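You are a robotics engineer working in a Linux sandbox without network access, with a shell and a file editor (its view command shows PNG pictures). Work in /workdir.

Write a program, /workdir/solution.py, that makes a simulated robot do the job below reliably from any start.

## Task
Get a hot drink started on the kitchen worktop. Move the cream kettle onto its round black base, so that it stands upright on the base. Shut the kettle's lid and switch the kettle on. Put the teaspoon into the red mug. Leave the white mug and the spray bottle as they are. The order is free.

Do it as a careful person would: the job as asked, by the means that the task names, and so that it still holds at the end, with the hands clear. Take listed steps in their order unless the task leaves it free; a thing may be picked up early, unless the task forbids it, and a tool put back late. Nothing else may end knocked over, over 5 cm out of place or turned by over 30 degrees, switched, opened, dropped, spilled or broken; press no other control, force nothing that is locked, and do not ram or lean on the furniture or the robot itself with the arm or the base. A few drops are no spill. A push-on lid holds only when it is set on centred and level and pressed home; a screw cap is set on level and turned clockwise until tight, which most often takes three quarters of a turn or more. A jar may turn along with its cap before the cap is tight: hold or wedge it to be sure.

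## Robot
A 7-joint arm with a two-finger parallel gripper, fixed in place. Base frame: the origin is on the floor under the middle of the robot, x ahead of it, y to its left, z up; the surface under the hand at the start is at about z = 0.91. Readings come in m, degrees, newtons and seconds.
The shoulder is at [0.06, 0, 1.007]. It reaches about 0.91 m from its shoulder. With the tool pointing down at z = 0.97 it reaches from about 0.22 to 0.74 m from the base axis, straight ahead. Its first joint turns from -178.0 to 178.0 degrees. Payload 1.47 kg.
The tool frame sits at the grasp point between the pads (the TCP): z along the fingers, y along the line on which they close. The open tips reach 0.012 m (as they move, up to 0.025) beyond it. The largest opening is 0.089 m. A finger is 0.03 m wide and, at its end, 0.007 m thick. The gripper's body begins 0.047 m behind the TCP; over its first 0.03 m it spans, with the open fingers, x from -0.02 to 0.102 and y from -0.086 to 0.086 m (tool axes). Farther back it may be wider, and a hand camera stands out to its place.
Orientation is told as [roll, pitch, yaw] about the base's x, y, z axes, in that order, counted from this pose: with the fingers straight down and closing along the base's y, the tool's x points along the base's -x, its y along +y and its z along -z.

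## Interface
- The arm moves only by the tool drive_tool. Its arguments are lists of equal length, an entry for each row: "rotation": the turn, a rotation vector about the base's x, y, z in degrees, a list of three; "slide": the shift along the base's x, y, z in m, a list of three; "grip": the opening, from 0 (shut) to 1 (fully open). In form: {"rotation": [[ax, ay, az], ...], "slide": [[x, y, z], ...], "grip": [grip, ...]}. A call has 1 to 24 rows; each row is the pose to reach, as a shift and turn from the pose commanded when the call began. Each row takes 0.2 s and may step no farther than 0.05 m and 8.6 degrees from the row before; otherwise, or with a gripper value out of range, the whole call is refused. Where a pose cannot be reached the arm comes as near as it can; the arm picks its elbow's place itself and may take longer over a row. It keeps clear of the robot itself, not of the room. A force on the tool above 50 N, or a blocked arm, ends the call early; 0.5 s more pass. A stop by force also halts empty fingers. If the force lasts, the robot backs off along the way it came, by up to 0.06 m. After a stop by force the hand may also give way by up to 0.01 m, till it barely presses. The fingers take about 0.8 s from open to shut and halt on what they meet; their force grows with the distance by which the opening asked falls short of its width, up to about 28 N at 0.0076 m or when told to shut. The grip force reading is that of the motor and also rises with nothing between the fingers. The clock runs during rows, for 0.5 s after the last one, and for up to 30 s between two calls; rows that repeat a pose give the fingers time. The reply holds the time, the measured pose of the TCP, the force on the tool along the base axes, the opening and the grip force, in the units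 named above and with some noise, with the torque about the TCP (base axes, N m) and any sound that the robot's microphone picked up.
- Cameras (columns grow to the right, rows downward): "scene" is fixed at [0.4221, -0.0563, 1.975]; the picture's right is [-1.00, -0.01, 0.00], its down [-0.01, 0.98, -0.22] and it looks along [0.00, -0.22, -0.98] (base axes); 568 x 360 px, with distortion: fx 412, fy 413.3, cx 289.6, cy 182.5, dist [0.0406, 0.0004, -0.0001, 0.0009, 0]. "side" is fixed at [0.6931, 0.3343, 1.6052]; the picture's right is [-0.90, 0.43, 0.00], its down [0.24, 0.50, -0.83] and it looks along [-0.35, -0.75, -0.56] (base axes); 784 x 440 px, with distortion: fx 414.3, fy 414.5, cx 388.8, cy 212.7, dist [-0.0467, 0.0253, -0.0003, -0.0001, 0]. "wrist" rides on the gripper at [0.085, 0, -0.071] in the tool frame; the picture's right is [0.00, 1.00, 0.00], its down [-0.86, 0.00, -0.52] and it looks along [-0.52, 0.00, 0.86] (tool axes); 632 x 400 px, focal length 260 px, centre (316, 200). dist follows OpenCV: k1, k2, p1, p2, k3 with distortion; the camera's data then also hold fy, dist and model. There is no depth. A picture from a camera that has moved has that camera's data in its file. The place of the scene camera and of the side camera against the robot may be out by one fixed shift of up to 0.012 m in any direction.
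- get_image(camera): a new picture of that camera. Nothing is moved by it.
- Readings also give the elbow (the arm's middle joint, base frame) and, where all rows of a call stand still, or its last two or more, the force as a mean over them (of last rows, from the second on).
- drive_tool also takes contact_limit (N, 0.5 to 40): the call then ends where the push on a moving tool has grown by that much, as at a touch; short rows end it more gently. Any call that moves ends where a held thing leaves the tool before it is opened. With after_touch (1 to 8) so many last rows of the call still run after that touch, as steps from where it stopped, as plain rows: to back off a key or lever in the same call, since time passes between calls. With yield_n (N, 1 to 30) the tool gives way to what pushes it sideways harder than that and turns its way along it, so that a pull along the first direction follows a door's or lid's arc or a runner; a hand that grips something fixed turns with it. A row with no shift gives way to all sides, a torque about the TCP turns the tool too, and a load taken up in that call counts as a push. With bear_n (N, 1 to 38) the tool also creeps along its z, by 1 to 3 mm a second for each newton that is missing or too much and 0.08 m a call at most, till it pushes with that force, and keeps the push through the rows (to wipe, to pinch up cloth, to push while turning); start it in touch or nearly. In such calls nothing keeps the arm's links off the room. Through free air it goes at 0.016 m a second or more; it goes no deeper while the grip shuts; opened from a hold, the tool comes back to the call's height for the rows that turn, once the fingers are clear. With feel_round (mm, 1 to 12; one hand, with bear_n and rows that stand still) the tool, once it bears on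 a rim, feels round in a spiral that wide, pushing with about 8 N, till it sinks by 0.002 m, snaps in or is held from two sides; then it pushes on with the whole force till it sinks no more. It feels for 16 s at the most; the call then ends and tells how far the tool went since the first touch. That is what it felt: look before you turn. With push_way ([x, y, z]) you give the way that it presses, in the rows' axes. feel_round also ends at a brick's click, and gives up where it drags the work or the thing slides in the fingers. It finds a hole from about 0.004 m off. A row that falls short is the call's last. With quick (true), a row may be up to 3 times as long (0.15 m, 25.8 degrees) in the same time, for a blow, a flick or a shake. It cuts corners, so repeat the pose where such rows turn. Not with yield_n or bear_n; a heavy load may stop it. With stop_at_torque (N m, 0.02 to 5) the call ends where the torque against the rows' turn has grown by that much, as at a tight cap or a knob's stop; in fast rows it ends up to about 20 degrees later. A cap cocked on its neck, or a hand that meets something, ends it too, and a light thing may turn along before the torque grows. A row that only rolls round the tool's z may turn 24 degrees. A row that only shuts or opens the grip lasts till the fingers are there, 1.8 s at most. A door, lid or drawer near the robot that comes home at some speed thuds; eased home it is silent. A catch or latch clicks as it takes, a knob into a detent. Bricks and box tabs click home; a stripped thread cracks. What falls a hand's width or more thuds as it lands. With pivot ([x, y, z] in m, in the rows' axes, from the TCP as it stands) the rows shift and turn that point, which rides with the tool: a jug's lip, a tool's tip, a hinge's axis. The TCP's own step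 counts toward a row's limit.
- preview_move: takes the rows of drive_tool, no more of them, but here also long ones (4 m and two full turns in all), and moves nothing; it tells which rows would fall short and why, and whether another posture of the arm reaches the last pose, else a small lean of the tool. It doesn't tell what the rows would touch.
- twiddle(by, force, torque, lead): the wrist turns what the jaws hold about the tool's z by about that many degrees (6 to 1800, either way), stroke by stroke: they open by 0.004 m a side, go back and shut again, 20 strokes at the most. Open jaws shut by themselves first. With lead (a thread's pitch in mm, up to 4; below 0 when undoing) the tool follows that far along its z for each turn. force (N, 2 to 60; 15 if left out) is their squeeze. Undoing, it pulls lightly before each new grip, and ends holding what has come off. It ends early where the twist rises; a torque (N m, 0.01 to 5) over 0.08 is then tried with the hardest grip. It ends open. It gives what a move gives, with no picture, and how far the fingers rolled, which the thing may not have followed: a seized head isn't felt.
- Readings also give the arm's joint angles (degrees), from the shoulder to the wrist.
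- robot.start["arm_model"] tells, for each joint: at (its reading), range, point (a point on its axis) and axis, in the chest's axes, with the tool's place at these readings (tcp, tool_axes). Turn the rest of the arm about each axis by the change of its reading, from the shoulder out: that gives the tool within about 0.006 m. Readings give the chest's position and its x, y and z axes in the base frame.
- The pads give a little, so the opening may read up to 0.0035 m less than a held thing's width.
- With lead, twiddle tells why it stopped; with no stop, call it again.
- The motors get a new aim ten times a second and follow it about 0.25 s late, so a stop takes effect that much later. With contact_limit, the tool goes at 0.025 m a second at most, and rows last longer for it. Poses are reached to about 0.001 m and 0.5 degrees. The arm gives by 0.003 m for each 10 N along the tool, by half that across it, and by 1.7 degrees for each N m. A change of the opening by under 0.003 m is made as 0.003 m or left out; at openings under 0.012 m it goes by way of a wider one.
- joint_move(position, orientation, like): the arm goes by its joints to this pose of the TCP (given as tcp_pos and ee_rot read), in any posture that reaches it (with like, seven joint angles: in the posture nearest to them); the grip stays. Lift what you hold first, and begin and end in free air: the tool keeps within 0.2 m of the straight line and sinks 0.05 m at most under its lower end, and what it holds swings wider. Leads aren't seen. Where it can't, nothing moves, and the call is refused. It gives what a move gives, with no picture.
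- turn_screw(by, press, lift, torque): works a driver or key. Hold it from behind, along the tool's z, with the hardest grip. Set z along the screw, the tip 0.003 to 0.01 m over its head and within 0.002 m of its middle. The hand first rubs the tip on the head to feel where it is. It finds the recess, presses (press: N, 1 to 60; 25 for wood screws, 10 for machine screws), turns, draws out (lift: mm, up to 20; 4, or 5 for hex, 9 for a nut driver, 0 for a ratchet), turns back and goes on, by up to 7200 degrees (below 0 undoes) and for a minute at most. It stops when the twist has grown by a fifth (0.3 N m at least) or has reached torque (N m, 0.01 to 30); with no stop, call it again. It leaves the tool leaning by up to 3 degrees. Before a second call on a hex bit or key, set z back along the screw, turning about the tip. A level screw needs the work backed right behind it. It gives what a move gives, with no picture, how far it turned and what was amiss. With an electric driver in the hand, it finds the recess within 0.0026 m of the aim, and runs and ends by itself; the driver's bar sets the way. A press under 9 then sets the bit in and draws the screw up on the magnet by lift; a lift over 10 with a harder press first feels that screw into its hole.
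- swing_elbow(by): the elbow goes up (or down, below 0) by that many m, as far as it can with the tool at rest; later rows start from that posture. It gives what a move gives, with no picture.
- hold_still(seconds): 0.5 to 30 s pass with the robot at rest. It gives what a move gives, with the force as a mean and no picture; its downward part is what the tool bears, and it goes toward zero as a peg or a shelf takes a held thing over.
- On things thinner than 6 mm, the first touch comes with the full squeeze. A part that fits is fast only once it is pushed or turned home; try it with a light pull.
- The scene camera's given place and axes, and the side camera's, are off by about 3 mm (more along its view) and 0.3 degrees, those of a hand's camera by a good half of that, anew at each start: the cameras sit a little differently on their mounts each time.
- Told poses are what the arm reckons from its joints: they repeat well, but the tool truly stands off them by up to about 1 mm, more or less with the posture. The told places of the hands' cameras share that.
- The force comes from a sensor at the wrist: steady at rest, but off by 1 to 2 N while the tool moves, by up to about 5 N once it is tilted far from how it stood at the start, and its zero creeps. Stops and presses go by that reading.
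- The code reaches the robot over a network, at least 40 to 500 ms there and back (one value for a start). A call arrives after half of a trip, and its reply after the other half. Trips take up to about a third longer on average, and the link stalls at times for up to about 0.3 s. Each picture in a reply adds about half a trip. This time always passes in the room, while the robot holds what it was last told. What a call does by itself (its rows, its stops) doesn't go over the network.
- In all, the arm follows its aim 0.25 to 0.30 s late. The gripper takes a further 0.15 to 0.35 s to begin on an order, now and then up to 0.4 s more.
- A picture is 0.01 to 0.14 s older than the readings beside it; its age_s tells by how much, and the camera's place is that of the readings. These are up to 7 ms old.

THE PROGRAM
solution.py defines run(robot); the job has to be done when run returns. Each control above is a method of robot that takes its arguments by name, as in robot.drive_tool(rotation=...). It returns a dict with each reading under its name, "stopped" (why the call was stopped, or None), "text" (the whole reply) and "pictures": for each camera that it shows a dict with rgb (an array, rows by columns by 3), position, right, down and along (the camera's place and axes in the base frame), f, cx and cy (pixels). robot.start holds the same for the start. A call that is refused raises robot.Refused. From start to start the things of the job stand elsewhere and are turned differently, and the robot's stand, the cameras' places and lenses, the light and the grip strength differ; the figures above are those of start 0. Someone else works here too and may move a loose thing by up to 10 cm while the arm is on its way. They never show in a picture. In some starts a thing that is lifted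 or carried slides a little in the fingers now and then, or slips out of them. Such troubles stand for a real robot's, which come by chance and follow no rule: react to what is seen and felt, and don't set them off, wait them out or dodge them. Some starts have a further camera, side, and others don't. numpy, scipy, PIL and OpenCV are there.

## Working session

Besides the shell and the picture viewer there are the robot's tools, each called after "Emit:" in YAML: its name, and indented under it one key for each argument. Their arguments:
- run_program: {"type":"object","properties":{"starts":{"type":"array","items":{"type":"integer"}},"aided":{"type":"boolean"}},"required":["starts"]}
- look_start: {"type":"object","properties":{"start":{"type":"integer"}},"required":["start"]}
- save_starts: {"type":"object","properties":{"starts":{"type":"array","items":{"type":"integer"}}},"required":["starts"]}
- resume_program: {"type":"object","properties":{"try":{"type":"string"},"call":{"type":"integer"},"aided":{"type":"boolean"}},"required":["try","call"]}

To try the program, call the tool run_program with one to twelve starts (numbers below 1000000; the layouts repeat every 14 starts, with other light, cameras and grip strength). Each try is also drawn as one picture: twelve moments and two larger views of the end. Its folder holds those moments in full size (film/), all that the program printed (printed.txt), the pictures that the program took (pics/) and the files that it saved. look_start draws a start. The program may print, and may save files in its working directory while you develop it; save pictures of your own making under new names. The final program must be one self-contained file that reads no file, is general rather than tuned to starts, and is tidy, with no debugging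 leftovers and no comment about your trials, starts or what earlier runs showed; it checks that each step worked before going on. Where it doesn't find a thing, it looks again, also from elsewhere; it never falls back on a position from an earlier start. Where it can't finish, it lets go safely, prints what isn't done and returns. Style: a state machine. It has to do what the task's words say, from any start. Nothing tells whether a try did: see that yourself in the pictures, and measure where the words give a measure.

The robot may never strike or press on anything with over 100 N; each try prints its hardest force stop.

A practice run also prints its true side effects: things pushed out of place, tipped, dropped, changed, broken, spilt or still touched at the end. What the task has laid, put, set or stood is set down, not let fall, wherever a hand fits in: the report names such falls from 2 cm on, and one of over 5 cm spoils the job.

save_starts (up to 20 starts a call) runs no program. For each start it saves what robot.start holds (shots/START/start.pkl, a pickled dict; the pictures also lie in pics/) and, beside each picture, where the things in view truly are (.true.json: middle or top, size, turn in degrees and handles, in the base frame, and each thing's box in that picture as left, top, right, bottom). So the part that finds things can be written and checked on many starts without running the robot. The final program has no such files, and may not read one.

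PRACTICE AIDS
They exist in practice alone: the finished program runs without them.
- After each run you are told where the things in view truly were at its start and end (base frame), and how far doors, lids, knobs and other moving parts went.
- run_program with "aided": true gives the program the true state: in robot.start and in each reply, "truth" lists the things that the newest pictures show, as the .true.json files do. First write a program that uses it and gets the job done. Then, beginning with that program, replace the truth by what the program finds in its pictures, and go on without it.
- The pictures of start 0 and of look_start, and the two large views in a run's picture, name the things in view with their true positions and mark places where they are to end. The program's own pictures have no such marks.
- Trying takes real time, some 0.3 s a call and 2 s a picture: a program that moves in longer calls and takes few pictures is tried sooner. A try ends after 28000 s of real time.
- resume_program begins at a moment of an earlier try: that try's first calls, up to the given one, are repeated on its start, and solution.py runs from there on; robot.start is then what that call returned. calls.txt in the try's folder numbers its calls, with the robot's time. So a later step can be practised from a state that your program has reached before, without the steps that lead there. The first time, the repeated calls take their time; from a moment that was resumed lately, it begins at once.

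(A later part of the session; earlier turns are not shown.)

View /workdir/v/a.png

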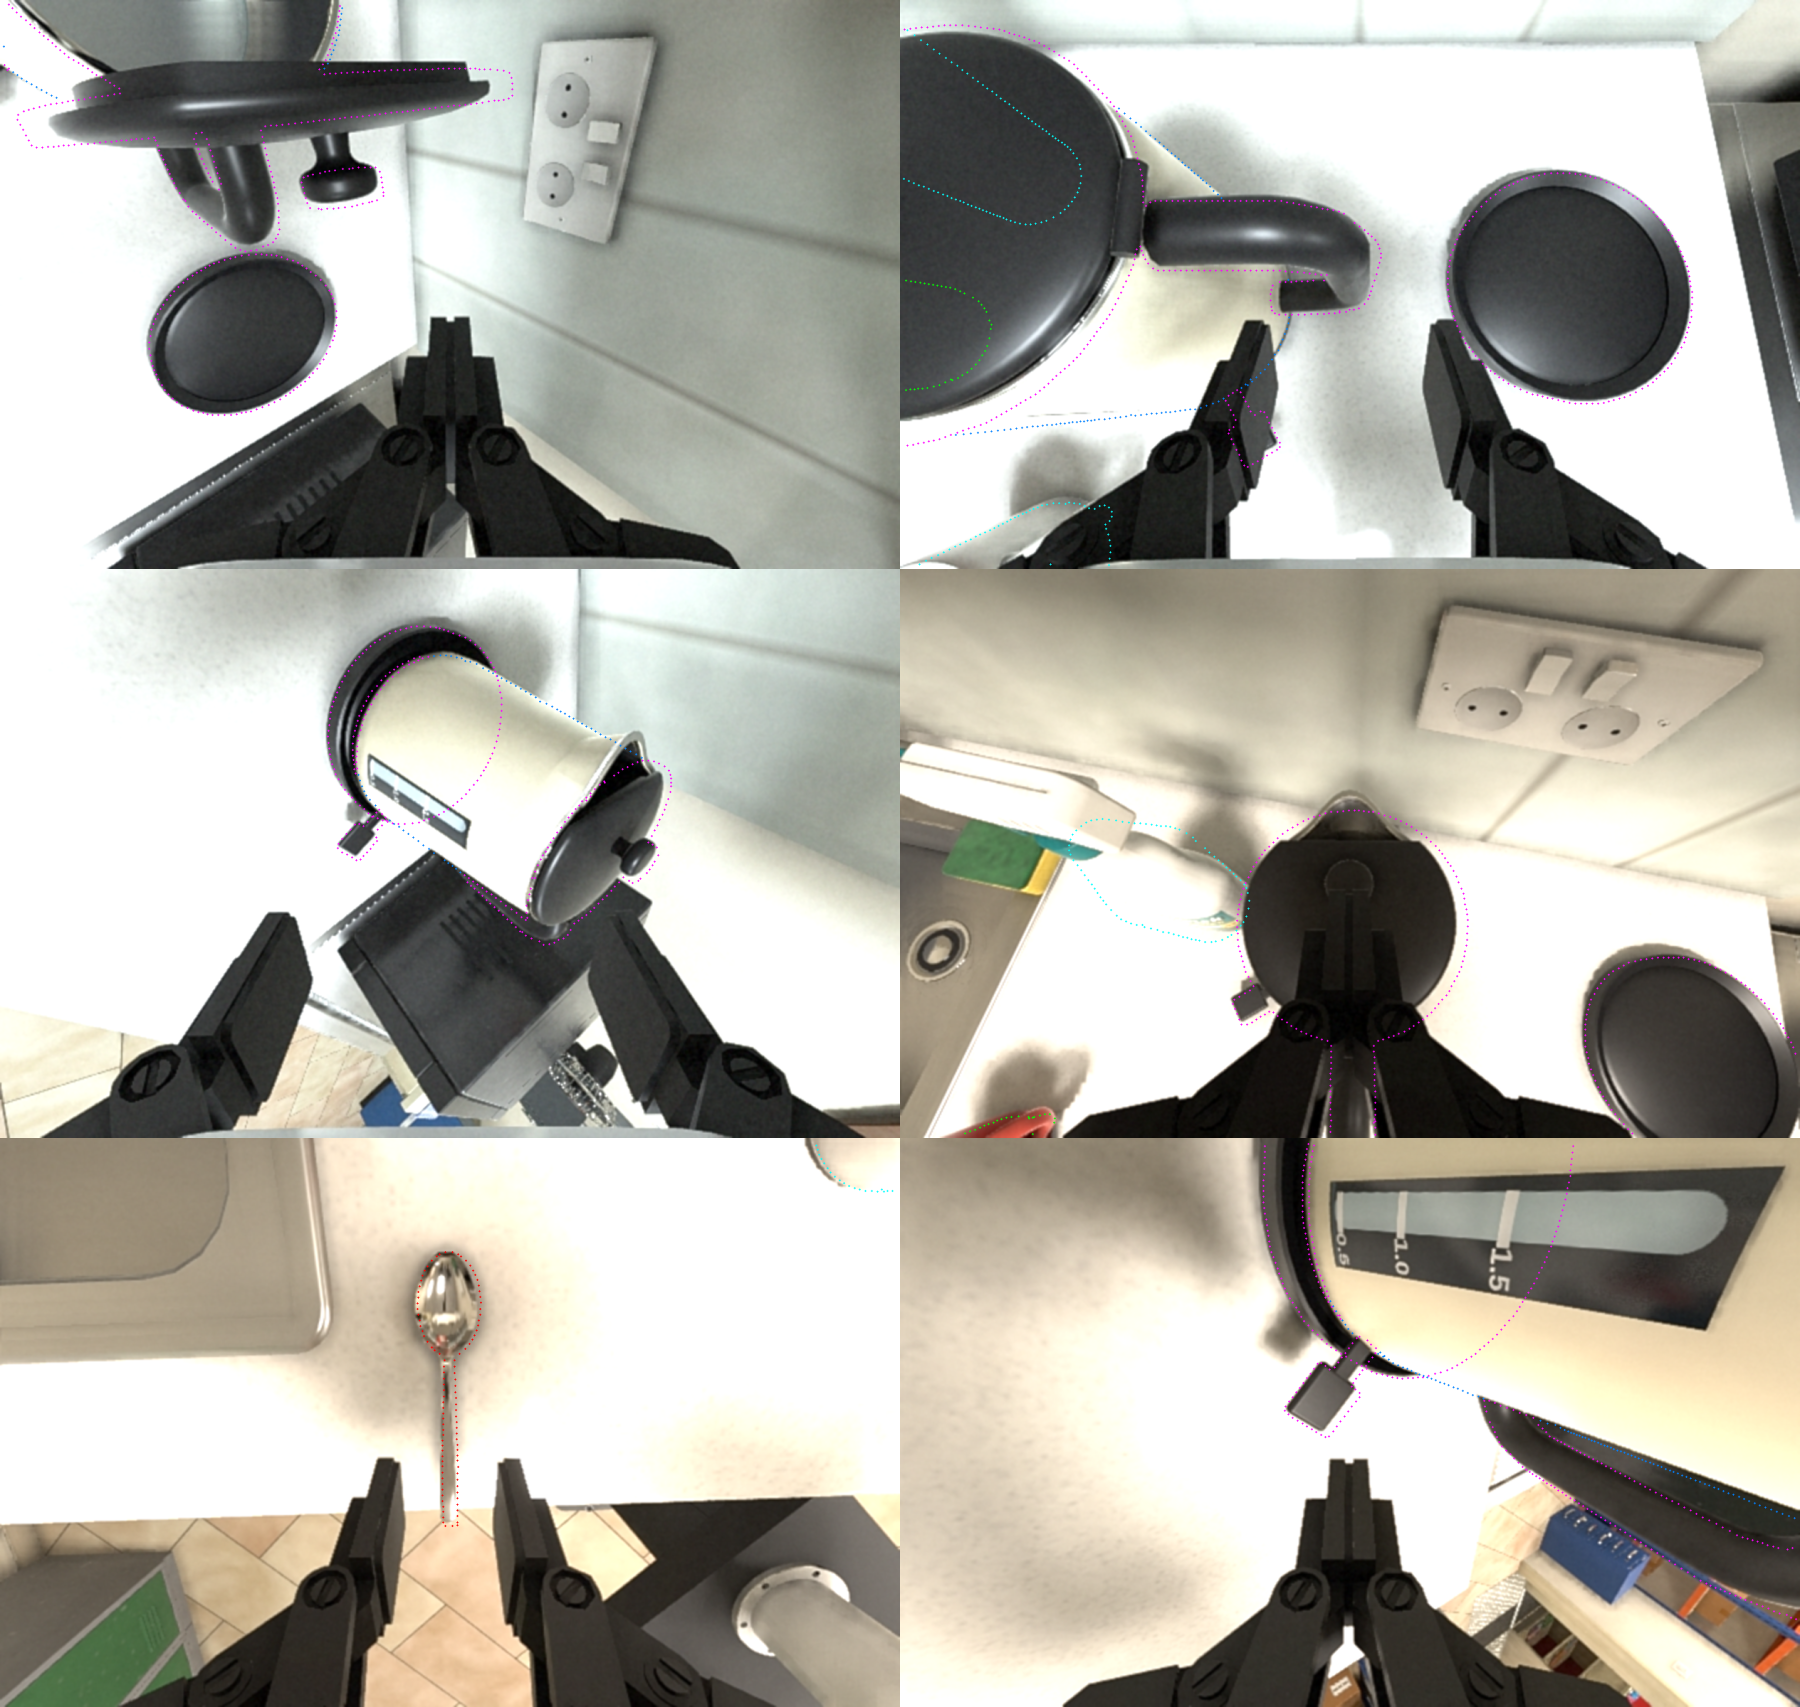

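```bash
cd /workdir && ls && cat build.sh && cat p1_core.py
```

```text
__pycache__
arm.py
build.sh
dev_aided.py
devlib.py
devtruth.py
exp_grip.py
exp_spoon.py
exp_state.py
hand.py
last.sh
main.py
mont.py
p1_core.py
p2_moves.py
p3a_shapes.py
p3b_view.py
p4_job.py
pics
runs
shots
solution.py
start0
summ.py
t1.py
t10.py
t11.py
t12.py
t13.py
t14.py
t15.py
t2.py
t3.py
t4.py
t5.py
t6.py
t7.py
t8.py
t9.py
v
vlib.py
why.py
cd /workdir; cat p1_core.py p2_moves.py $(ls p3?_*.py) p4_job.py > main.py
"""Put the teaspoon into the red mug, move the kettle onto its base, shut its lid, switch it on.

A state machine (class Job) does the steps. Things are found by fitting simple shape models to the
pictures. Every move is chosen from many candidates, each simulated with a model of the arm and room.
Units are metres and degrees; poses are 4 x 4 matrices in the robot's base frame.
"""
import copy
import itertools
from collections import namedtuple

import cv2
import numpy as np
from scipy.optimize import minimize
from scipy.spatial.transform import Rotation

X, Y, Z = np.eye(3)
TOP = 0.91
FULL_OPENING = 0.0888


class Trouble(Exception):
    """A step did not go as expected."""


# ---------------------------------------------------------------- geometry

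def unit(v):
    return v / np.linalg.norm(v, axis=-1, keepdims=True)


def heading(angle):
    angle = np.radians(angle)
    return np.stack([np.cos(angle), np.sin(angle), 0 * angle], -1)


def bearing(v):
    return np.degrees(np.arctan2(v[..., 1], v[..., 0]))


def wrap(angle):
    return (angle + 180) % 360 - 180


def sind(angle):
    return np.sin(np.radians(angle))


def cosd(angle):
    return np.cos(np.radians(angle))


def pose(position=(0, 0, 0), axes=np.eye(3)):
    frame = np.eye(4)
    frame[:3, :3], frame[:3, 3] = axes, position
    return frame


def turned(axis, angle):
    return pose(axes=Rotation.from_rotvec(axis * angle, degrees=True).as_matrix())


def pointing(z, x):
    """Axes with the given z, and with x as near the given one as can be."""
    z = unit(z)
    x = unit(x - z * (x @ z))
    return np.stack([x, np.cross(z, x), z], 1)


def standing(x, y, yaw=0.0, z=TOP):
    return pose((x, y, z)) @ turned(Z, yaw)


def at(frame, points):
    return np.asarray(points) @ frame[:3, :3].T + frame[:3, 3]


def apart(a, b):
    """The level distance between two frames."""
    return float(np.linalg.norm(a[:2, 3] - b[:2, 3]))


def yaw_of(frame):
    return float(bearing(frame[:3, 0]))


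def turn_between(a, b):
    """The rotation vectors (radians) that take the frames a to the frames b."""
    return Rotation.from_matrix(b[..., :3, :3] @ np.swapaxes(a[..., :3, :3], -1, -2)).as_rotvec()


def between(a, b, part):
    """The frames that lie this part of the way from a to b."""
    out = a + (b - a) * part
    out[..., :3, :3] = Rotation.from_rotvec(turn_between(a, b) * part).as_matrix() @ a[..., :3, :3]
    return out


def steps_needed(a, b, shift, turn):
    far = np.linalg.norm(b[..., :3, 3] - a[..., :3, 3], axis=-1).max() / shift
    wide = np.degrees(np.linalg.norm(turn_between(a, b), axis=-1)).max() / turn
    return max(1, int(np.ceil(max(far, wide))))


def beads(radius, *corners, gap=None):
    """Balls (x, y, z, r) strung along a line through the corners."""
    points = [np.array(corners[0], float)]
    for a, b in zip(corners, corners[1:]):
        count = int(np.ceil(np.linalg.norm(np.subtract(b, a)) / (gap or radius)))
        points += list(np.linspace(a, b, count + 1)[1:])
    return np.c_[points, np.full(len(points), radius)]


def balls_at(frame, balls):
    return np.c_[at(frame, balls[:, :3]), balls[:, 3]]


# ---------------------------------------------------------------- shapes

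# The room's frame is at the worktop's front right corner: x to the wall, y to the sink.
DEPTH = 0.62
SINK = ((0.09, 0.775), (0.595, 1.365))
FURNITURE = {
    "top": ((0, -0.7, -1), (0.7, 2.4, 0)),
    "wall": ((0.605, -1.5, -1), (1.5, 2.5, 2)),
    "cupboards": ((0.275, -0.01, 0.55), (0.7, 2.5, 2)),
    "microwave": ((0.10, -0.62, -0.1), (0.53, -0.09, 0.25)),
    "tap": ((0.32, 0.96, 0), (0.6, 1.12, 0.35)),
}

FLAT = ("top", "wall", "base", "spoon", "switch")

# The kettle's frame is in the middle of its foot, with x towards the handle.
KETTLE_WALL = ((0.012, 0.0775), (0.03, 0.078), (0.19, 0.0625))
HANDLE = ((0.06, 0, 0.181), (0.1, 0, 0.181), (0.117, 0, 0.173), (0.125, 0, 0.155), (0.125, 0, 0.07),
          (0.119, 0, 0.056), (0.104, 0, 0.047), (0.072, 0, 0.041))
HANDLE_RADIUS = 0.0115
BAR_X, ARM_Z = 0.125, 0.181
LID_HINGE, LID_OPEN = np.array([0.0616, 0, 0.199]), 82.0
KNOB = np.array([-0.0745, 0, 0.026])
SWITCH_SIDE, SWITCH_ON = -60.0, 14.0
SWITCH_HINGE, PADDLE = np.array([0.0723, 0, 0.022]), np.array([0.041, 0, 0.004])
KETTLE_WEIGHT = 14.0
BASE_RADIUS, BASE_RIM, BASE_FLOOR = 0.0895, 0.023, 0.017
MUG_RADIUS, MUG_HEIGHT, MUG_FLOOR = 0.039, 0.095, 0.008
MUG_HANDLE = ((0.038, 0, 0.078), (0.058, 0, 0.079), (0.071, 0, 0.062), (0.064, 0, 0.038), (0.038, 0, 0.024))

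# The teaspoon's frame is on the worktop under its middle, with x towards the bowl.
SPOON_END, SPOON_NECK, SPOON_TIP = np.array([[-0.069, 0, 0.002], [0.026, 0, 0.011], [0.071, 0, 0.008]])
SPOON_BALLS = np.vstack([beads(0.006, SPOON_END, SPOON_NECK, gap=0.015), beads(0.013, (0.04, 0, 0.008), (0.058, 0, 0.007))])
KETTLE_BALLS = np.vstack([beads(0.082, (0, 0, 0.02), (0, 0, 0.13), gap=0.04), beads(0.02, (-0.062, 0, 0.19)),
                          beads(0.068, (0.045, 0, 0.255)), beads(0.016, *HANDLE[2:6], gap=0.04),
                          beads(0.018, 0.112 * heading(SWITCH_SIDE) + 0.02 * Z)])


def lid_frame(angle):
    return pose(LID_HINGE) @ turned(Y, angle)


def switch_frame(angle):
    return turned(Z, SWITCH_SIDE) @ pose(SWITCH_HINGE) @ turned(Y, angle)


def tip_reach(opening):
    """How far the finger tips stand beyond the TCP."""
    return np.interp(opening, [0, 0.03, 0.06, FULL_OPENING], [0.025, 0.025, 0.0215, 0.012])


def hand_balls(opening):
    """The hand in the tool's frame: the balls of the pads, and those of the rest."""
    tip, half = tip_reach(opening), opening / 2
    knuckle = [np.interp(opening, [0, 0.045, FULL_OPENING], v) for v in ([0.045, 0.063, 0.079], [-0.044, -0.051, -0.068])]
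    pads, rest = [], []
    for side in (-1, 1):
        for x in (-0.009, 0.009):
            pads.append(beads(0.0065, (x, side * (half + 0.005), tip - 0.006), (x, side * (half + 0.006), tip - 0.032), gap=0.014))
        rest.append(beads(0.012, (0, side * (half + 0.009), tip - 0.046)))
        rest.append(beads(0.008, (0, side * knuckle[0], knuckle[1])))
        rest.append(beads(0.028, (0, side * 0.029, -0.072)))
        rest.append(beads(0.036, (0, side * 0.019, -0.105)))
    rest += [beads(0.026, (0, 0, -0.07)), beads(0.048, (0, 0, -0.145)), beads(0.028, (-0.04, 0, -0.101)),
             beads(0.021, (0.093, 0, -0.083)), beads(0.012, (0.068, 0, -0.104), (0.048, 0, -0.117), gap=0.03)]
    return np.vstack(pads), np.vstack(rest)


def lowest_tip(axes):
    """The middle of the shut fingers' lowest edge, from the TCP."""
    slope = np.clip(axes[2, :2] / 0.08, -1, 1)
    return axes @ np.r_[-slope * (0.015, 0.007), tip_reach(0)]


# ---------------------------------------------------------------- the arm

# Balls round each link, from the shoulder, with all joints at zero.
LINKS = {
    1: beads(0.054, (0, 0, 0), (0, 0.072, 0), (0, 0.07, 0.12), (0, 0, 0.17), gap=0.075),
    2: beads(0.056, (0.02, 0, 0.22), (0.0525, 0.012, 0.293), gap=0.09),
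    3: beads(0.051, (0.0525, -0.072, 0.293), (-0.025, -0.072, 0.38), (-0.025, 0, 0.38), (-0.025, 0, 0.44), gap=0.065),
    4: beads(0.046, (-0.025, 0, 0.49), (-0.025, -0.065, 0.575), (-0.025, -0.068, 0.6355), gap=0.065),
    5: np.vstack([beads(0.05, (-0.025, 0.005, 0.6355), (-0.101, 0, 0.63), gap=0.04),
                  beads(0.046, (-0.101, 0, 0.605), (-0.101, 0, 0.7), gap=0.05)]),
}
LINK_OF = np.concatenate([[link] * len(balls) for link, balls in LINKS.items()])
# The robot's own column, and its mast with the head: x, y, inner and outer radius, foot and top.
ROBOT_POSTS = [(0.06, 0, -1, 0.07, 0, 0.93), (-0.115, 0.165, -1, 0.04, 0, 1.6), (-0.09, 0.17, -1, 0.12, 1.5, 1.8)]


class Arm:
    """Kinematics for many postures at once."""

    def __init__(self, start):
        model = start["arm_model"]
        chest = pose(start["chest position"], np.transpose(start["chest axes"]))
        self.low, self.high = np.transpose(model["range"])
        self.points = at(chest, model["point"])
        self.axes = unit(np.array(model["axis"]) @ chest[:3, :3].T)
        self.tool = chest @ pose(model["tcp"], Rotation.from_matrix(np.transpose(model["tool_axes"])).as_matrix())
        links, tool = self.forward(-np.array([model["at"]]))
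        self.points, self.axes = (v[0] for v in self.joint_lines(links))
        self.tool, self.shoulder = tool[0], self.points[1]

    def forward(self, q):
        """How far each link has moved from the zero posture, and the tool's pose."""
        cross = np.cross(np.eye(3), self.axes[:, None])
        angle = np.radians(q)[..., None, None]
        links = np.zeros(q.shape + (4, 4))
        links[..., :3, :3] = np.eye(3) + np.sin(angle) * cross + (1 - np.cos(angle)) * (cross @ cross)
        links[..., :3, 3] = self.points - (links[..., :3, :3] @ self.points[..., None])[..., 0]
        links[..., 3, 3] = 1
        for joint in range(1, 7):
            links[:, joint] = links[:, joint - 1] @ links[:, joint]
        return links, links[:, 6] @ self.tool

    def joint_lines(self, links):
        points = (links[..., :3, :3] @ self.points[..., None])[..., 0] + links[..., :3, 3]
        return points, (links[..., :3, :3] @ self.axes[..., None])[..., 0]

    def solve(self, goals, q, rounds):
        """Go to the goals by the least joint motion, as the robot does. Gives postures and what is left."""
        for remaining in range(rounds, -1, -1):
            links, tool = self.forward(q)
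            error = np.c_[goals[:, :3, 3] - tool[:, :3, 3], 0.3 * turn_between(tool, goals)]
            if not remaining:
                return q, np.linalg.norm(error, axis=1)
            points, axes = self.joint_lines(links)
            rates = np.concatenate([np.cross(axes, tool[:, None, :3, 3] - points), 0.3 * axes], 2)
            square = rates.transpose(0, 2, 1) @ rates + 5e-5 * np.eye(6)
            step = np.degrees(rates @ np.linalg.solve(square, error[..., None]))[..., 0]
            q = q + step / np.maximum(1, np.abs(step).max(1, keepdims=True) / 25)

    def postures(self, goals):
        """Postures for each goal, with the elbow and wrist either way. Gives the goals' indices too."""
        ways = list(itertools.product((0, -35, 35, -70, 70), (-1, 1)))
        index = np.repeat(np.arange(len(goals)), len(ways))
        swing, flip = np.tile(np.transpose(ways), len(goals))
        goals = goals[index]
        wrist = goals[:, :3, 3] - 0.25 * goals[:, :3, 2] - self.shoulder
        reach = np.linalg.norm(wrist, axis=1)
        bend = 2 * np.degrees(np.arccos(np.clip(reach / 0.68, 0, 0.97)))
        lean = 80 - np.degrees(np.arcsin(wrist[:, 2] / reach)) - bend / 2
        q = np.zeros((len(goals), 7))
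        q[:, :4] = np.c_[bearing(wrist) + swing * np.where(lean > 0, 0.7, 1), lean, -swing, bend + 22]
        left = self.forward(q)[0][:, 3, :3, :3].transpose(0, 2, 1) @ goals[:, :3, :3] @ self.tool[:3, :3].T
        q[:, 4] = bearing(flip[:, None] * left[:, :, 2])
        q[:, 5] = flip * np.degrees(np.arccos(np.clip(left[:, 2, 2], -1, 1)))
        q[:, 6] = bearing(flip[:, None] * left[:, 2] * (-1, 1, 1))
        q, error = self.solve(goals, q, 10)
        q = wrap(q)
        good = (error < 5e-4) & (self.slack(q) > 0)
        return index[good], q[good]

    def slack(self, q):
        """How far the postures keep from the joints' ends and from an elbow that is stretched, folded or low."""
        ends = np.minimum(q - self.low, self.high - q).min(1) - 6
        swing = np.abs(sind(q[:, 1]) * sind(q[:, 2]))
        return np.min([ends, q[:, 3] - 32, 166 - q[:, 3], 2 * (q[:, 1] + 48), 80 * (0.52 - swing)], 0)

    def balls(self, q, *riders):
        """Balls round the links, and the given balls of the tool's frame, for each posture."""
        links, tool = self.forward(q)

        def carried(frames, balls):
            balls = np.broadcast_to(balls, (len(q),) + balls.shape[-2:])
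            centres = balls[..., :3] @ frames[:, :3, :3].transpose(0, 2, 1) + frames[:, None, :3, 3]
            return np.concatenate([centres, balls[..., 3:]], -1)
        own = [carried(links[:, link], balls + np.r_[self.shoulder, 0]) for link, balls in LINKS.items()]
        return [np.concatenate(own, 1)] + [carried(tool, balls) for balls in riders]


# ---------------------------------------------------------------- obstacles and planning

class Obstacles:
    """Named boxes in the room's frame, upright tubes and groups of balls."""

    def __init__(self, room):
        self.into_room = np.linalg.inv(room)
        self.boxes = list(FURNITURE.items())
        self.tubes, self.groups = [], []

    def add_tube(self, name, frame, outer, foot, top, inner=-1):
        self.tubes.append((name, (*frame[:2, 3], inner, outer, frame[2, 3] + foot, frame[2, 3] + top)))

    def add_balls(self, name, frame, balls):
        self.groups.append((name, balls_at(frame, balls)))

    def add_kettle(self, frame, lid):
        for radius, top in ((0.078, 0.07), (0.073, 0.11), (0.069, 0.15), (0.066, 0.2)):
            self.add_tube("kettle", frame, radius, 0, top)
        self.add_balls("kettle", frame, beads(0.016, (-0.064, 0, 0.185)))
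        self.add_balls("handle", frame, beads(HANDLE_RADIUS, *HANDLE, gap=0.018))
        self.add_balls("switch", frame @ switch_frame(0), beads(0.013, PADDLE - 0.006 * Z))
        disc = [(x - 0.062, y, 0.002, 0.014) for x in np.arange(-0.04, 0.05, 0.02) for y in np.arange(-0.05, 0.06, 0.02)
                if np.hypot(x, y) < 0.056]
        self.add_balls("lid", frame @ lid_frame(lid), np.vstack([disc, beads(0.014, KNOB - 0.01 * Z)]))

    def gap(self, balls, skip=()):
        """The least distance of each row of balls from the obstacles."""
        local = at(self.into_room, balls[..., :3])
        least = np.full(balls.shape[:-1], 1.0)
        for name, (low, high) in self.boxes:
            if name not in skip:
                out = np.maximum(low - local, local - high)
                least = np.minimum(least, np.linalg.norm(np.maximum(out, 0), axis=-1) + np.minimum(out.max(-1), 0))
        gaps = [(least - balls[..., 3]).min(-1)]
        gaps += [tube_gap(balls, tube) for name, tube in self.tubes if name not in skip]
        gaps += [ball_gap(balls, group[None]) for name, group in self.groups if name not in skip]
        return np.min(gaps, 0)


def tube_gap(balls, tube):
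    x, y, inner, outer, foot, top = tube
    radius = np.hypot(balls[..., 0] - x, balls[..., 1] - y)
    across, up = np.maximum(inner - radius, radius - outer), np.maximum(foot - balls[..., 2], balls[..., 2] - top)
    distance = np.hypot(np.maximum(across, 0), np.maximum(up, 0)) + np.minimum(np.maximum(across, up), 0)
    return (distance - balls[..., 3]).min(-1)


def ball_gap(a, b):
    squares = (a[..., :3] ** 2).sum(-1)[:, :, None] + (b[..., :3] ** 2).sum(-1)[:, None] \
        - 2 * a[..., :3] @ b[..., :3].transpose(0, 2, 1)
    return (np.sqrt(np.maximum(squares, 0)) - a[..., 3][:, :, None] - b[..., 3][:, None]).min((1, 2))


# One stretch of a move. touch: what the pads may touch; near: what the hand may come close to;
# laden: whether the option's load rides along; rests: what that load may touch.
Leg = namedtuple("Leg", "obstacles opening touch near laden rests", defaults=((), (), False, ()))
# One way of doing a move: a pose for the end of each leg, a cost, the load's balls in the tool's frame.
Option = namedtuple("Option", "poses cost load note", defaults=(0.0, None, None))
Plan = namedtuple("Plan", "poses first last score note")


class Planner:
    LINK_MARGIN, HAND_MARGIN, NEAR_MARGIN, LOAD_MARGIN = 0.015, 0.008, 0.001, 0.004

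    def __init__(self, arm):
        self.arm = arm
        self.random = np.random.default_rng(0)

    def room_left(self, q, leg, load=None, load_margin=LOAD_MARGIN):
        """The clearance of each posture beyond the margins."""
        riders = hand_balls(leg.opening) + ((load,) if leg.laden else ())
        links, pads, rest, *carried = self.arm.balls(q, *riders)
        things = leg.obstacles
        hand = np.concatenate([pads[:, ::3], rest] + carried, 1)
        gaps = [things.gap(links) - self.LINK_MARGIN,
                things.gap(rest, leg.touch + leg.near) - self.HAND_MARGIN,
                things.gap(pads, leg.touch + leg.near) - self.HAND_MARGIN,
                tube_gap(np.concatenate([links[:, LINK_OF > 2], hand], 1), ROBOT_POSTS[0]) - 0.01,
                ball_gap(hand, links[:, LINK_OF < 5]) - 0.005,
                ball_gap(links[:, LINK_OF == 5], links[:, LINK_OF < 3]) - 0.005]
        gaps += [tube_gap(np.concatenate([links, hand], 1), post) - 0.02 for post in ROBOT_POSTS[1:]]
        gaps += [things.gap(balls, leg.rests) - load_margin for balls in carried]
        gaps = np.min(gaps, 0)
        if leg.touch or leg.near:
            close = np.minimum(things.gap(rest), things.gap(pads, leg.touch)) - self.NEAR_MARGIN
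            gaps = np.minimum(gaps, 4 * close)
        return gaps

    def simulate(self, poses, loads, legs, index, q):
        """Follow the options from these postures. Gives those that work, with their ends and scores."""
        first, gap, slack = q, np.full(len(q), 1.0), np.full(len(q), 180.0)
        for k, leg in enumerate(legs):
            before = max(k - 1, 0)
            count = steps_needed(poses[index, before], poses[index, k], 0.02, 6) if len(q) else 0
            load_margin = self.LOAD_MARGIN
            if leg.laden and count:
                # A load that begins close to something only has to get no closer.
                load = self.arm.balls(q[:1], loads[index[0]])[1]
                load_margin = min(load_margin, leg.obstacles.gap(load, leg.rests)[0] - 0.002)
            for step in range(1, count + 1):
                goals = between(poses[index, before], poses[index, k], step / count)
                new, error = self.arm.solve(goals, q, 3)
                slack = np.minimum(slack, self.arm.slack(new))
                gap = np.minimum(gap, self.room_left(new, leg, loads[index] if leg.laden else None, load_margin))
                good = (error < 1e-3) & (np.abs(new - q).max(1) < 14) & (slack > 0) & (gap > 0)
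                index, first, q, gap, slack = (v[good] for v in (index, first, new, gap, slack))
                if not len(q):
                    break
        return index, first, q, np.minimum(gap, 0.025) / 0.0125 + np.minimum(slack, 25) / 25

    def plans(self, options, legs, now, starts=None):
        """The options that work, best first. They begin in any posture, or in the given ones."""
        if not options:
            return []
        poses = np.array([option.poses for option in options])
        loads = np.array([option.load for option in options]) if options[0].load is not None else None
        if starts is None:
            index, q = self.arm.postures(poses[:, 0])
        else:
            index, q = np.arange(len(options)), np.broadcast_to(starts, (len(options), 7))
        index, first, last, score = self.simulate(poses, loads, legs, index, q)
        score -= np.array([option.cost for option in options])[index] + np.linalg.norm(first - now, axis=1) / 150
        return [Plan(poses[index[k]], first[k], last[k], score[k], options[index[k]].note) for k in np.argsort(-score)]

    def free_lines(self, starts, ends, leg, load):
        """Which straight joint moves are free. Their ends may lie closer to things than their middles."""
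        starts, ends = np.broadcast_arrays(np.atleast_2d(starts), np.atleast_2d(ends))
        length = np.abs(ends - starts).max(1)
        begin = min(0.0, self.room_left(starts[:1], leg, load)[0] - 0.002)
        alive = np.arange(len(starts))
        for part in self.random.permutation(np.linspace(0, 1, int(length.max() / 3) + 2)):
            q = starts[alive] + (ends[alive] - starts[alive]) * part
            along = length[alive]
            wanted = np.minimum(0.015, np.minimum(begin + 0.0008 * along * part, 0.0008 * along * (1 - part) - 0.002))
            alive = alive[self.room_left(q, leg, load) > wanted]
            if not len(alive):
                break
        return np.isin(np.arange(len(starts)), alive)

    def route(self, start, goal, leg, load=None):
        """Postures that lead from start to goal in straight joint moves, or None."""
        if self.free_lines(start, goal, leg, load)[0]:
            return [goal]
        for spread in (15, 35):
            vias = start + (goal - start) * self.random.random((400, 1)) + self.random.normal(0, spread, (400, 7))
            vias[::2, 1] = self.random.uniform(-35, 5, 200)
            vias[::2, 3] = self.random.uniform(70, 130, 200)
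            vias = vias[(self.arm.slack(vias) > 0) & (self.room_left(vias, leg, load) > 0.03)]
            if not len(vias):
                continue
            out, on = self.free_lines(start, vias, leg, load), self.free_lines(goal, vias, leg, load)
            to_via, from_via = (np.linalg.norm(vias - end, axis=1) for end in (start, goal))
            if (out & on).any():
                return [vias[np.argmin(np.where(out & on, to_via + from_via, np.inf))], goal]
            pairs = list(itertools.product(np.flatnonzero(out), np.flatnonzero(on)))
            pairs.sort(key=lambda p: to_via[p[0]] + np.linalg.norm(vias[p[0]] - vias[p[1]]) + from_via[p[1]])
            if pairs:
                a, b = np.transpose(pairs[:150])
                free = np.flatnonzero(self.free_lines(vias[a], vias[b], leg, load))
                if len(free):
                    return [vias[a[free[0]]], vias[b[free[0]]], goal]
        return None
```

```bash
cd /workdir && cat p2_moves.py
```

```text
# ---------------------------------------------------------------- the kitchen and the moves in it

class Kitchen:
    """What is believed about the room and the things in it."""

    def __init__(self):
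        self.room = None
        self.places = {}
        self.lid, self.switch = LID_OPEN, 0.0
        self.spoon_in_mug = False

    def place(self, name):
        if name not in self.places:
            raise Trouble(f"the {name} is not in sight")
        return self.places[name]

    def missing(self):
        names = ["kettle", "base", "red mug", "white mug", "bottle"] + ["spoon"] * (not self.spoon_in_mug)
        return [name for name in names if name not in self.places]

    def with_kettle(self, frame):
        other = copy.copy(self)
        other.places = {**self.places, "kettle": frame}
        return other

    def obstacles(self, without=(), **changes):
        places = {**self.places, **changes}
        lid = places.pop("lid", self.lid)
        things = Obstacles(self.room)
        for name, frame in places.items():
            if name in without:
                continue
            if name == "kettle":
                things.add_kettle(frame, lid)
            elif name == "base":
                things.add_tube(name, frame, BASE_RADIUS, 0, BASE_RIM)
            elif name == "spoon":
                things.add_balls(name, frame, SPOON_BALLS)
            elif name == "bottle":
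                things.add_tube(name, frame, 0.05, 0, 0.19)
                things.add_tube(name, frame, 0.065, 0.19, 0.275)
            else:
                things.add_tube(name, frame, MUG_RADIUS + 0.001, 0, MUG_HEIGHT, inner=MUG_RADIUS - 0.005)
                things.add_balls(name, frame, beads(0.009, *MUG_HANDLE[1:4], gap=0.03))
        return things


def shifted(frame, shift):
    return pose(shift) @ frame


def backed(frame, distance):
    return frame @ pose(-distance * Z)


def leaning(tilts, sides, rolls):
    """Tool axes that lean from straight down, with the hand to the given sides."""
    for tilt, side, roll in itertools.product(tilts, sides, rolls):
        z = -heading(side) * sind(tilt) - Z * cosd(tilt)
        yield tilt, pointing(z, -heading(side) * cosd(tilt) + Z * sind(tilt)) @ turned(Z, roll)[:3, :3]


BAR_OPENING, ARM_OPENING, BAR_WIDTH, LIFT = 0.05, 0.046, 0.027, 0.038


def kettle_picks(kitchen):
    """Take the handle's bar from the side, with one finger through the loop, and lift.

    The weight is borne best where the bar crosses the pads steeply and the top of the handle lies on that finger.
    """
    kettle, options = kitchen.place("kettle"), []
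    for side, pitch, roll in itertools.product((-90, 90), (48, 42, 35, 25), (0, 180)):
        _, axes = next(leaning([90 - pitch], [side], [roll]))
        grip = pose((BAR_X, 0, ARM_Z - 0.0278 / cosd(pitch)), axes)
        hold = kettle @ grip
        below = shifted(hold, -0.008 * Z)
        options.append(Option([backed(below, 0.085), backed(below, 0.055), below, hold, shifted(hold, LIFT * Z)],
                              (48 - pitch) / 10 + roll / 360, balls_at(np.linalg.inv(grip), KETTLE_BALLS), grip))
    things, laden = kitchen.obstacles(), carrying_kettle(kitchen)
    in_loop = Leg(laden.obstacles, BAR_OPENING)
    return options, [Leg(things, BAR_OPENING), Leg(things, BAR_OPENING, near=("kettle", "handle", "lid")), in_loop, in_loop, laden]


def carrying_kettle(kitchen):
    return Leg(kitchen.obstacles(["kettle"]), BAR_WIDTH, laden=True, rests=("top", "base"))


def out_of_loop(tool):
    below = shifted(tool, -0.006 * Z)
    return [below, backed(below, 0.075)]


def kettle_carries(kitchen, tool, grip, goal):
    """Carry the lifted kettle over the goal, turning it on the way, set it down and draw back."""
    kettle, options = tool @ np.linalg.inv(grip), []
    way = goal[:3, 3] - kettle[:3, 3]
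    for turn, (bow, early) in itertools.product(range(-165, 166, 15), ((0, 1 / 3), (0.07, 1 / 3), (0.07, 0.05))):
        poses = [tool]
        for part, turned_part in ((1 / 3, early), (2 / 3, 1 / 3 + early), (1, 1)):
            place = kettle[:3, 3] + way * part - (part < 1) * bow * kitchen.room[:3, 0]
            poses.append(standing(*place[:2], yaw_of(kettle) + turn * turned_part, kettle[2, 3]) @ grip)
        end = standing(*goal[:2, 3], yaw_of(kettle) + turn, goal[2, 3])
        poses += [end @ grip, out_of_loop(end @ grip)[1]]
        options.append(Option(poses, abs(turn) / 120 + 4 * abs(bow) + abs(early - 1 / 3),
                              balls_at(np.linalg.inv(grip), KETTLE_BALLS), end))
    laden = carrying_kettle(kitchen)
    return options, [laden] * 5 + [Leg(laden.obstacles, BAR_OPENING)]


def kettle_turns(kitchen, turn, pull):
    """Pinch the top of the handle, turn the kettle where it stands and pull it from the wall."""
    kettle, options = kitchen.place("kettle"), []
    for (tilt, axes), way in itertools.product(leaning((10, 30, 45, 60), range(-120, 121, 20), [0]), (-1, 1)):
        grip = pose(np.array([0.098, 0, ARM_Z]) - 0.012 * axes[:, 2], pointing(axes[:, 2], way * X))
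        holds = [shifted(kettle @ turned(Z, turn * part), -pull * part * kitchen.room[:3, 0]) @ grip
                 for part in np.linspace(0, 1, 7)]
        options.append(Option([backed(holds[0], 0.07)] + holds + [backed(holds[-1], 0.06)], tilt / 90 + abs(axes[0, 2]),
                              balls_at(np.linalg.inv(grip), KETTLE_BALLS), grip))
    things = kitchen.obstacles()
    sliding = Leg(kitchen.obstacles(["kettle"]), BAR_WIDTH, laden=True, rests=("top",))
    return options, [Leg(things, ARM_OPENING), Leg(things, ARM_OPENING, near=("kettle", "handle", "lid"))] \
        + [sliding] * 6 + [Leg(sliding.obstacles, ARM_OPENING)]


def lid_nudges(kitchen):
    """Push the open lid from behind with the shut fingers till it tips over."""
    kettle, options = kitchen.place("kettle"), []
    for tilt, axes in leaning((20, 45, 70), range(-90, 91, 30), range(0, 360, 90)):
        tip = pose(-0.012 * axes[:, 2], axes)
        poses = [kettle @ shifted(tip, point) for point in ((0.125, 0, 0.325), (0.112, 0, 0.3), (0.025, 0, 0.293))]
        options.append(Option(poses + [backed(shifted(poses[-1], 0.01 * Z), 0.03)], abs(axes[0, 1]) / 4))
    before, after = kitchen.obstacles(), kitchen.obstacles(lid=0.0)
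    return options, [Leg(before, 0), Leg(before, 0, near=("lid",)), Leg(after, 0), Leg(after, 0)]


def pressing(kitchen, point, depth, tilts, sides, touch):
    """Press straight down on a point of the kettle with the shut fingers."""
    kettle, options = kitchen.place("kettle"), []
    for tilt, axes in leaning(tilts, sides, range(0, 360, 90)):
        contact = kettle @ pose(point - lowest_tip(axes), axes)
        above = shifted(contact, 0.012 * Z)
        options.append(Option([backed(above, 0.05), above, shifted(contact, -depth * Z)], abs(tilt - tilts[0]) / 30))
    things = kitchen.obstacles()
    close = Leg(things, 0, touch=(touch,), near=("kettle", "base", "top"))
    return options, [Leg(things, 0), close, close]


def lid_presses(kitchen):
    return pressing(kitchen, at(lid_frame(0), KNOB), 0.001, (20, 35, 50, 62), range(0, 360, 30), "lid")


def switch_presses(kitchen):
    sides = SWITCH_SIDE + np.arange(-90, 91, 22.5)
    return pressing(kitchen, at(switch_frame(0), PADDLE), 0.012, (30, 15, 45, 60), sides, "switch")


SPOON_OPENING, SPOON_NARROW = 0.03, 0.016


def spoon_picks(kitchen):
    """Pinch the spoon's handle with the finger tips on the worktop, and lift."""
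    spoon, options = kitchen.place("spoon"), []
    for (tilt, axes), skew, bank in itertools.product(leaning((15, 5, 27, -6), [180], (0, 180)), (0, -13, 13), (0, -9, 9, -17, 17)):
        axes = turned(X, bank)[:3, :3] @ axes
        # Fingers that lean sideways need more height, which the handle has nearer the bowl.
        pinch = pose((-0.016 + 0.0006 * abs(bank)) * X)
        hand = pose(np.r_[-tip_reach(0) * axes[:2, 2], -lowest_tip(axes)[2]], axes)
        hold = shifted(spoon @ pinch @ turned(Z, skew) @ hand, SPOON_OPENING / 2 * abs(sind(bank)) * Z)
        options.append(Option([shifted(hold, 0.07 * Z), shifted(hold, 0.018 * Z), hold, shifted(hold, 0.05 * Z)],
                              abs(tilt - 15) / 20 + abs(skew) / 10 + abs(bank) / 7,
                              balls_at(np.linalg.inv(pinch @ hand), SPOON_BALLS), pinch @ hand))
    things = kitchen.obstacles(["spoon"])
    low = Leg(things, SPOON_OPENING, touch=("top",))
    return options, [Leg(things, SPOON_OPENING), low, low, Leg(things, 0.004, touch=("top",), laden=True, rests=("top",))]


def spoon_drops(kitchen, grip):
    """Lower the spoon into the red mug, bowl first, till it all but stands on the floor."""
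    mug, options = kitchen.place("red mug"), []
    for side, lean in itertools.product(range(0, 360, 15), (22, 12, 2)):
        axes = (turned(Z, side) @ turned(Y, 90 - lean))[:3, :3]
        aside = 0.035 * sind(lean) * heading(side)
        spoon = pose(mug[:3, 3] + aside + (MUG_FLOOR + 0.003) * Z, axes) @ pose(-SPOON_TIP)
        hold = spoon @ grip
        options.append(Option([shifted(hold, 0.115 * Z - aside / 2), hold, backed(hold, 0.05)], abs(lean - 22) / 20,
                              balls_at(np.linalg.inv(grip), SPOON_BALLS), spoon))
    things = kitchen.obstacles(["spoon"])
    return options, [Leg(things, 0.004, laden=True), Leg(things, 0.004, near=("red mug",), laden=True, rests=("top", "red mug")),
                     Leg(things, SPOON_NARROW, near=("red mug",))]


WRIST_CAMERA = pose((0.085, 0, -0.071), pointing(np.array([-0.517, 0, 0.856]), Y))


def in_sight(cameras, points, things, skip):
    """Which points the wrist camera sees from each of these poses, past the open fingers."""
    rays = points - cameras[:, None, :3, 3]
    local = rays @ cameras[:, :3, :3]
    x, y = np.moveaxis(local[..., :2] / np.maximum(local[..., 2:], 1e-3), -1, 0)
    framed = (np.abs(x) < 1.1) & (y > -0.7) & (y < np.where(np.abs(x) < 0.3, 0.55, 0.12))
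    along = points[:, None] - unit(rays)[:, :, None] * np.array([0.04, 0.08, 0.12, 0.17, 0.23])[:, None]
    along = np.concatenate([along, 0 * along[..., :1]], -1)
    return framed & (things.gap(along.reshape(-1, 5, 4), skip + FLAT).reshape(framed.shape) > 0)


def viewpoints(kitchen, planner, points, distances, elevations, skip=(), unlike=()):
    """Poses from which the wrist camera sees many of the points, from a side not used yet."""
    count, random, things = 3000, planner.random, kitchen.obstacles()
    up, sides = random.uniform(*elevations, (count, 1)), heading(random.uniform(0, 360, count))
    away = sides * cosd(up) + Z * sind(up)
    right = unit(np.cross(away, random.normal(size=(count, 3))))
    cameras = np.tile(np.eye(4), (count, 1, 1))
    cameras[:, :3] = np.stack([right, np.cross(right, away), -away, points.mean(0) + away * random.uniform(*distances, (count, 1))], 2)
    cameras = cameras @ turned(X, -13)
    tools = cameras @ np.linalg.inv(WRIST_CAMERA)
    wrists = np.linalg.norm(tools[:, :3, 3] - 0.25 * tools[:, :3, 2] - planner.arm.shoulder, axis=1)
    near = np.flatnonzero((wrists > 0.25) & (wrists < 0.66))[:600]
    cameras, tools = cameras[near], tools[near]
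    seen = in_sight(cameras, points, things, skip)
    costs = 5 * (1 - seen.mean(1))
    for place in unlike:
        costs += 2 * np.maximum(0, 1 - np.linalg.norm(cameras[:, :3, 3] - place, axis=1) / 0.2)
    return [Option([tools[k]], costs[k]) for k in np.argsort(costs)[:300]], [Leg(things, FULL_OPENING)]
```

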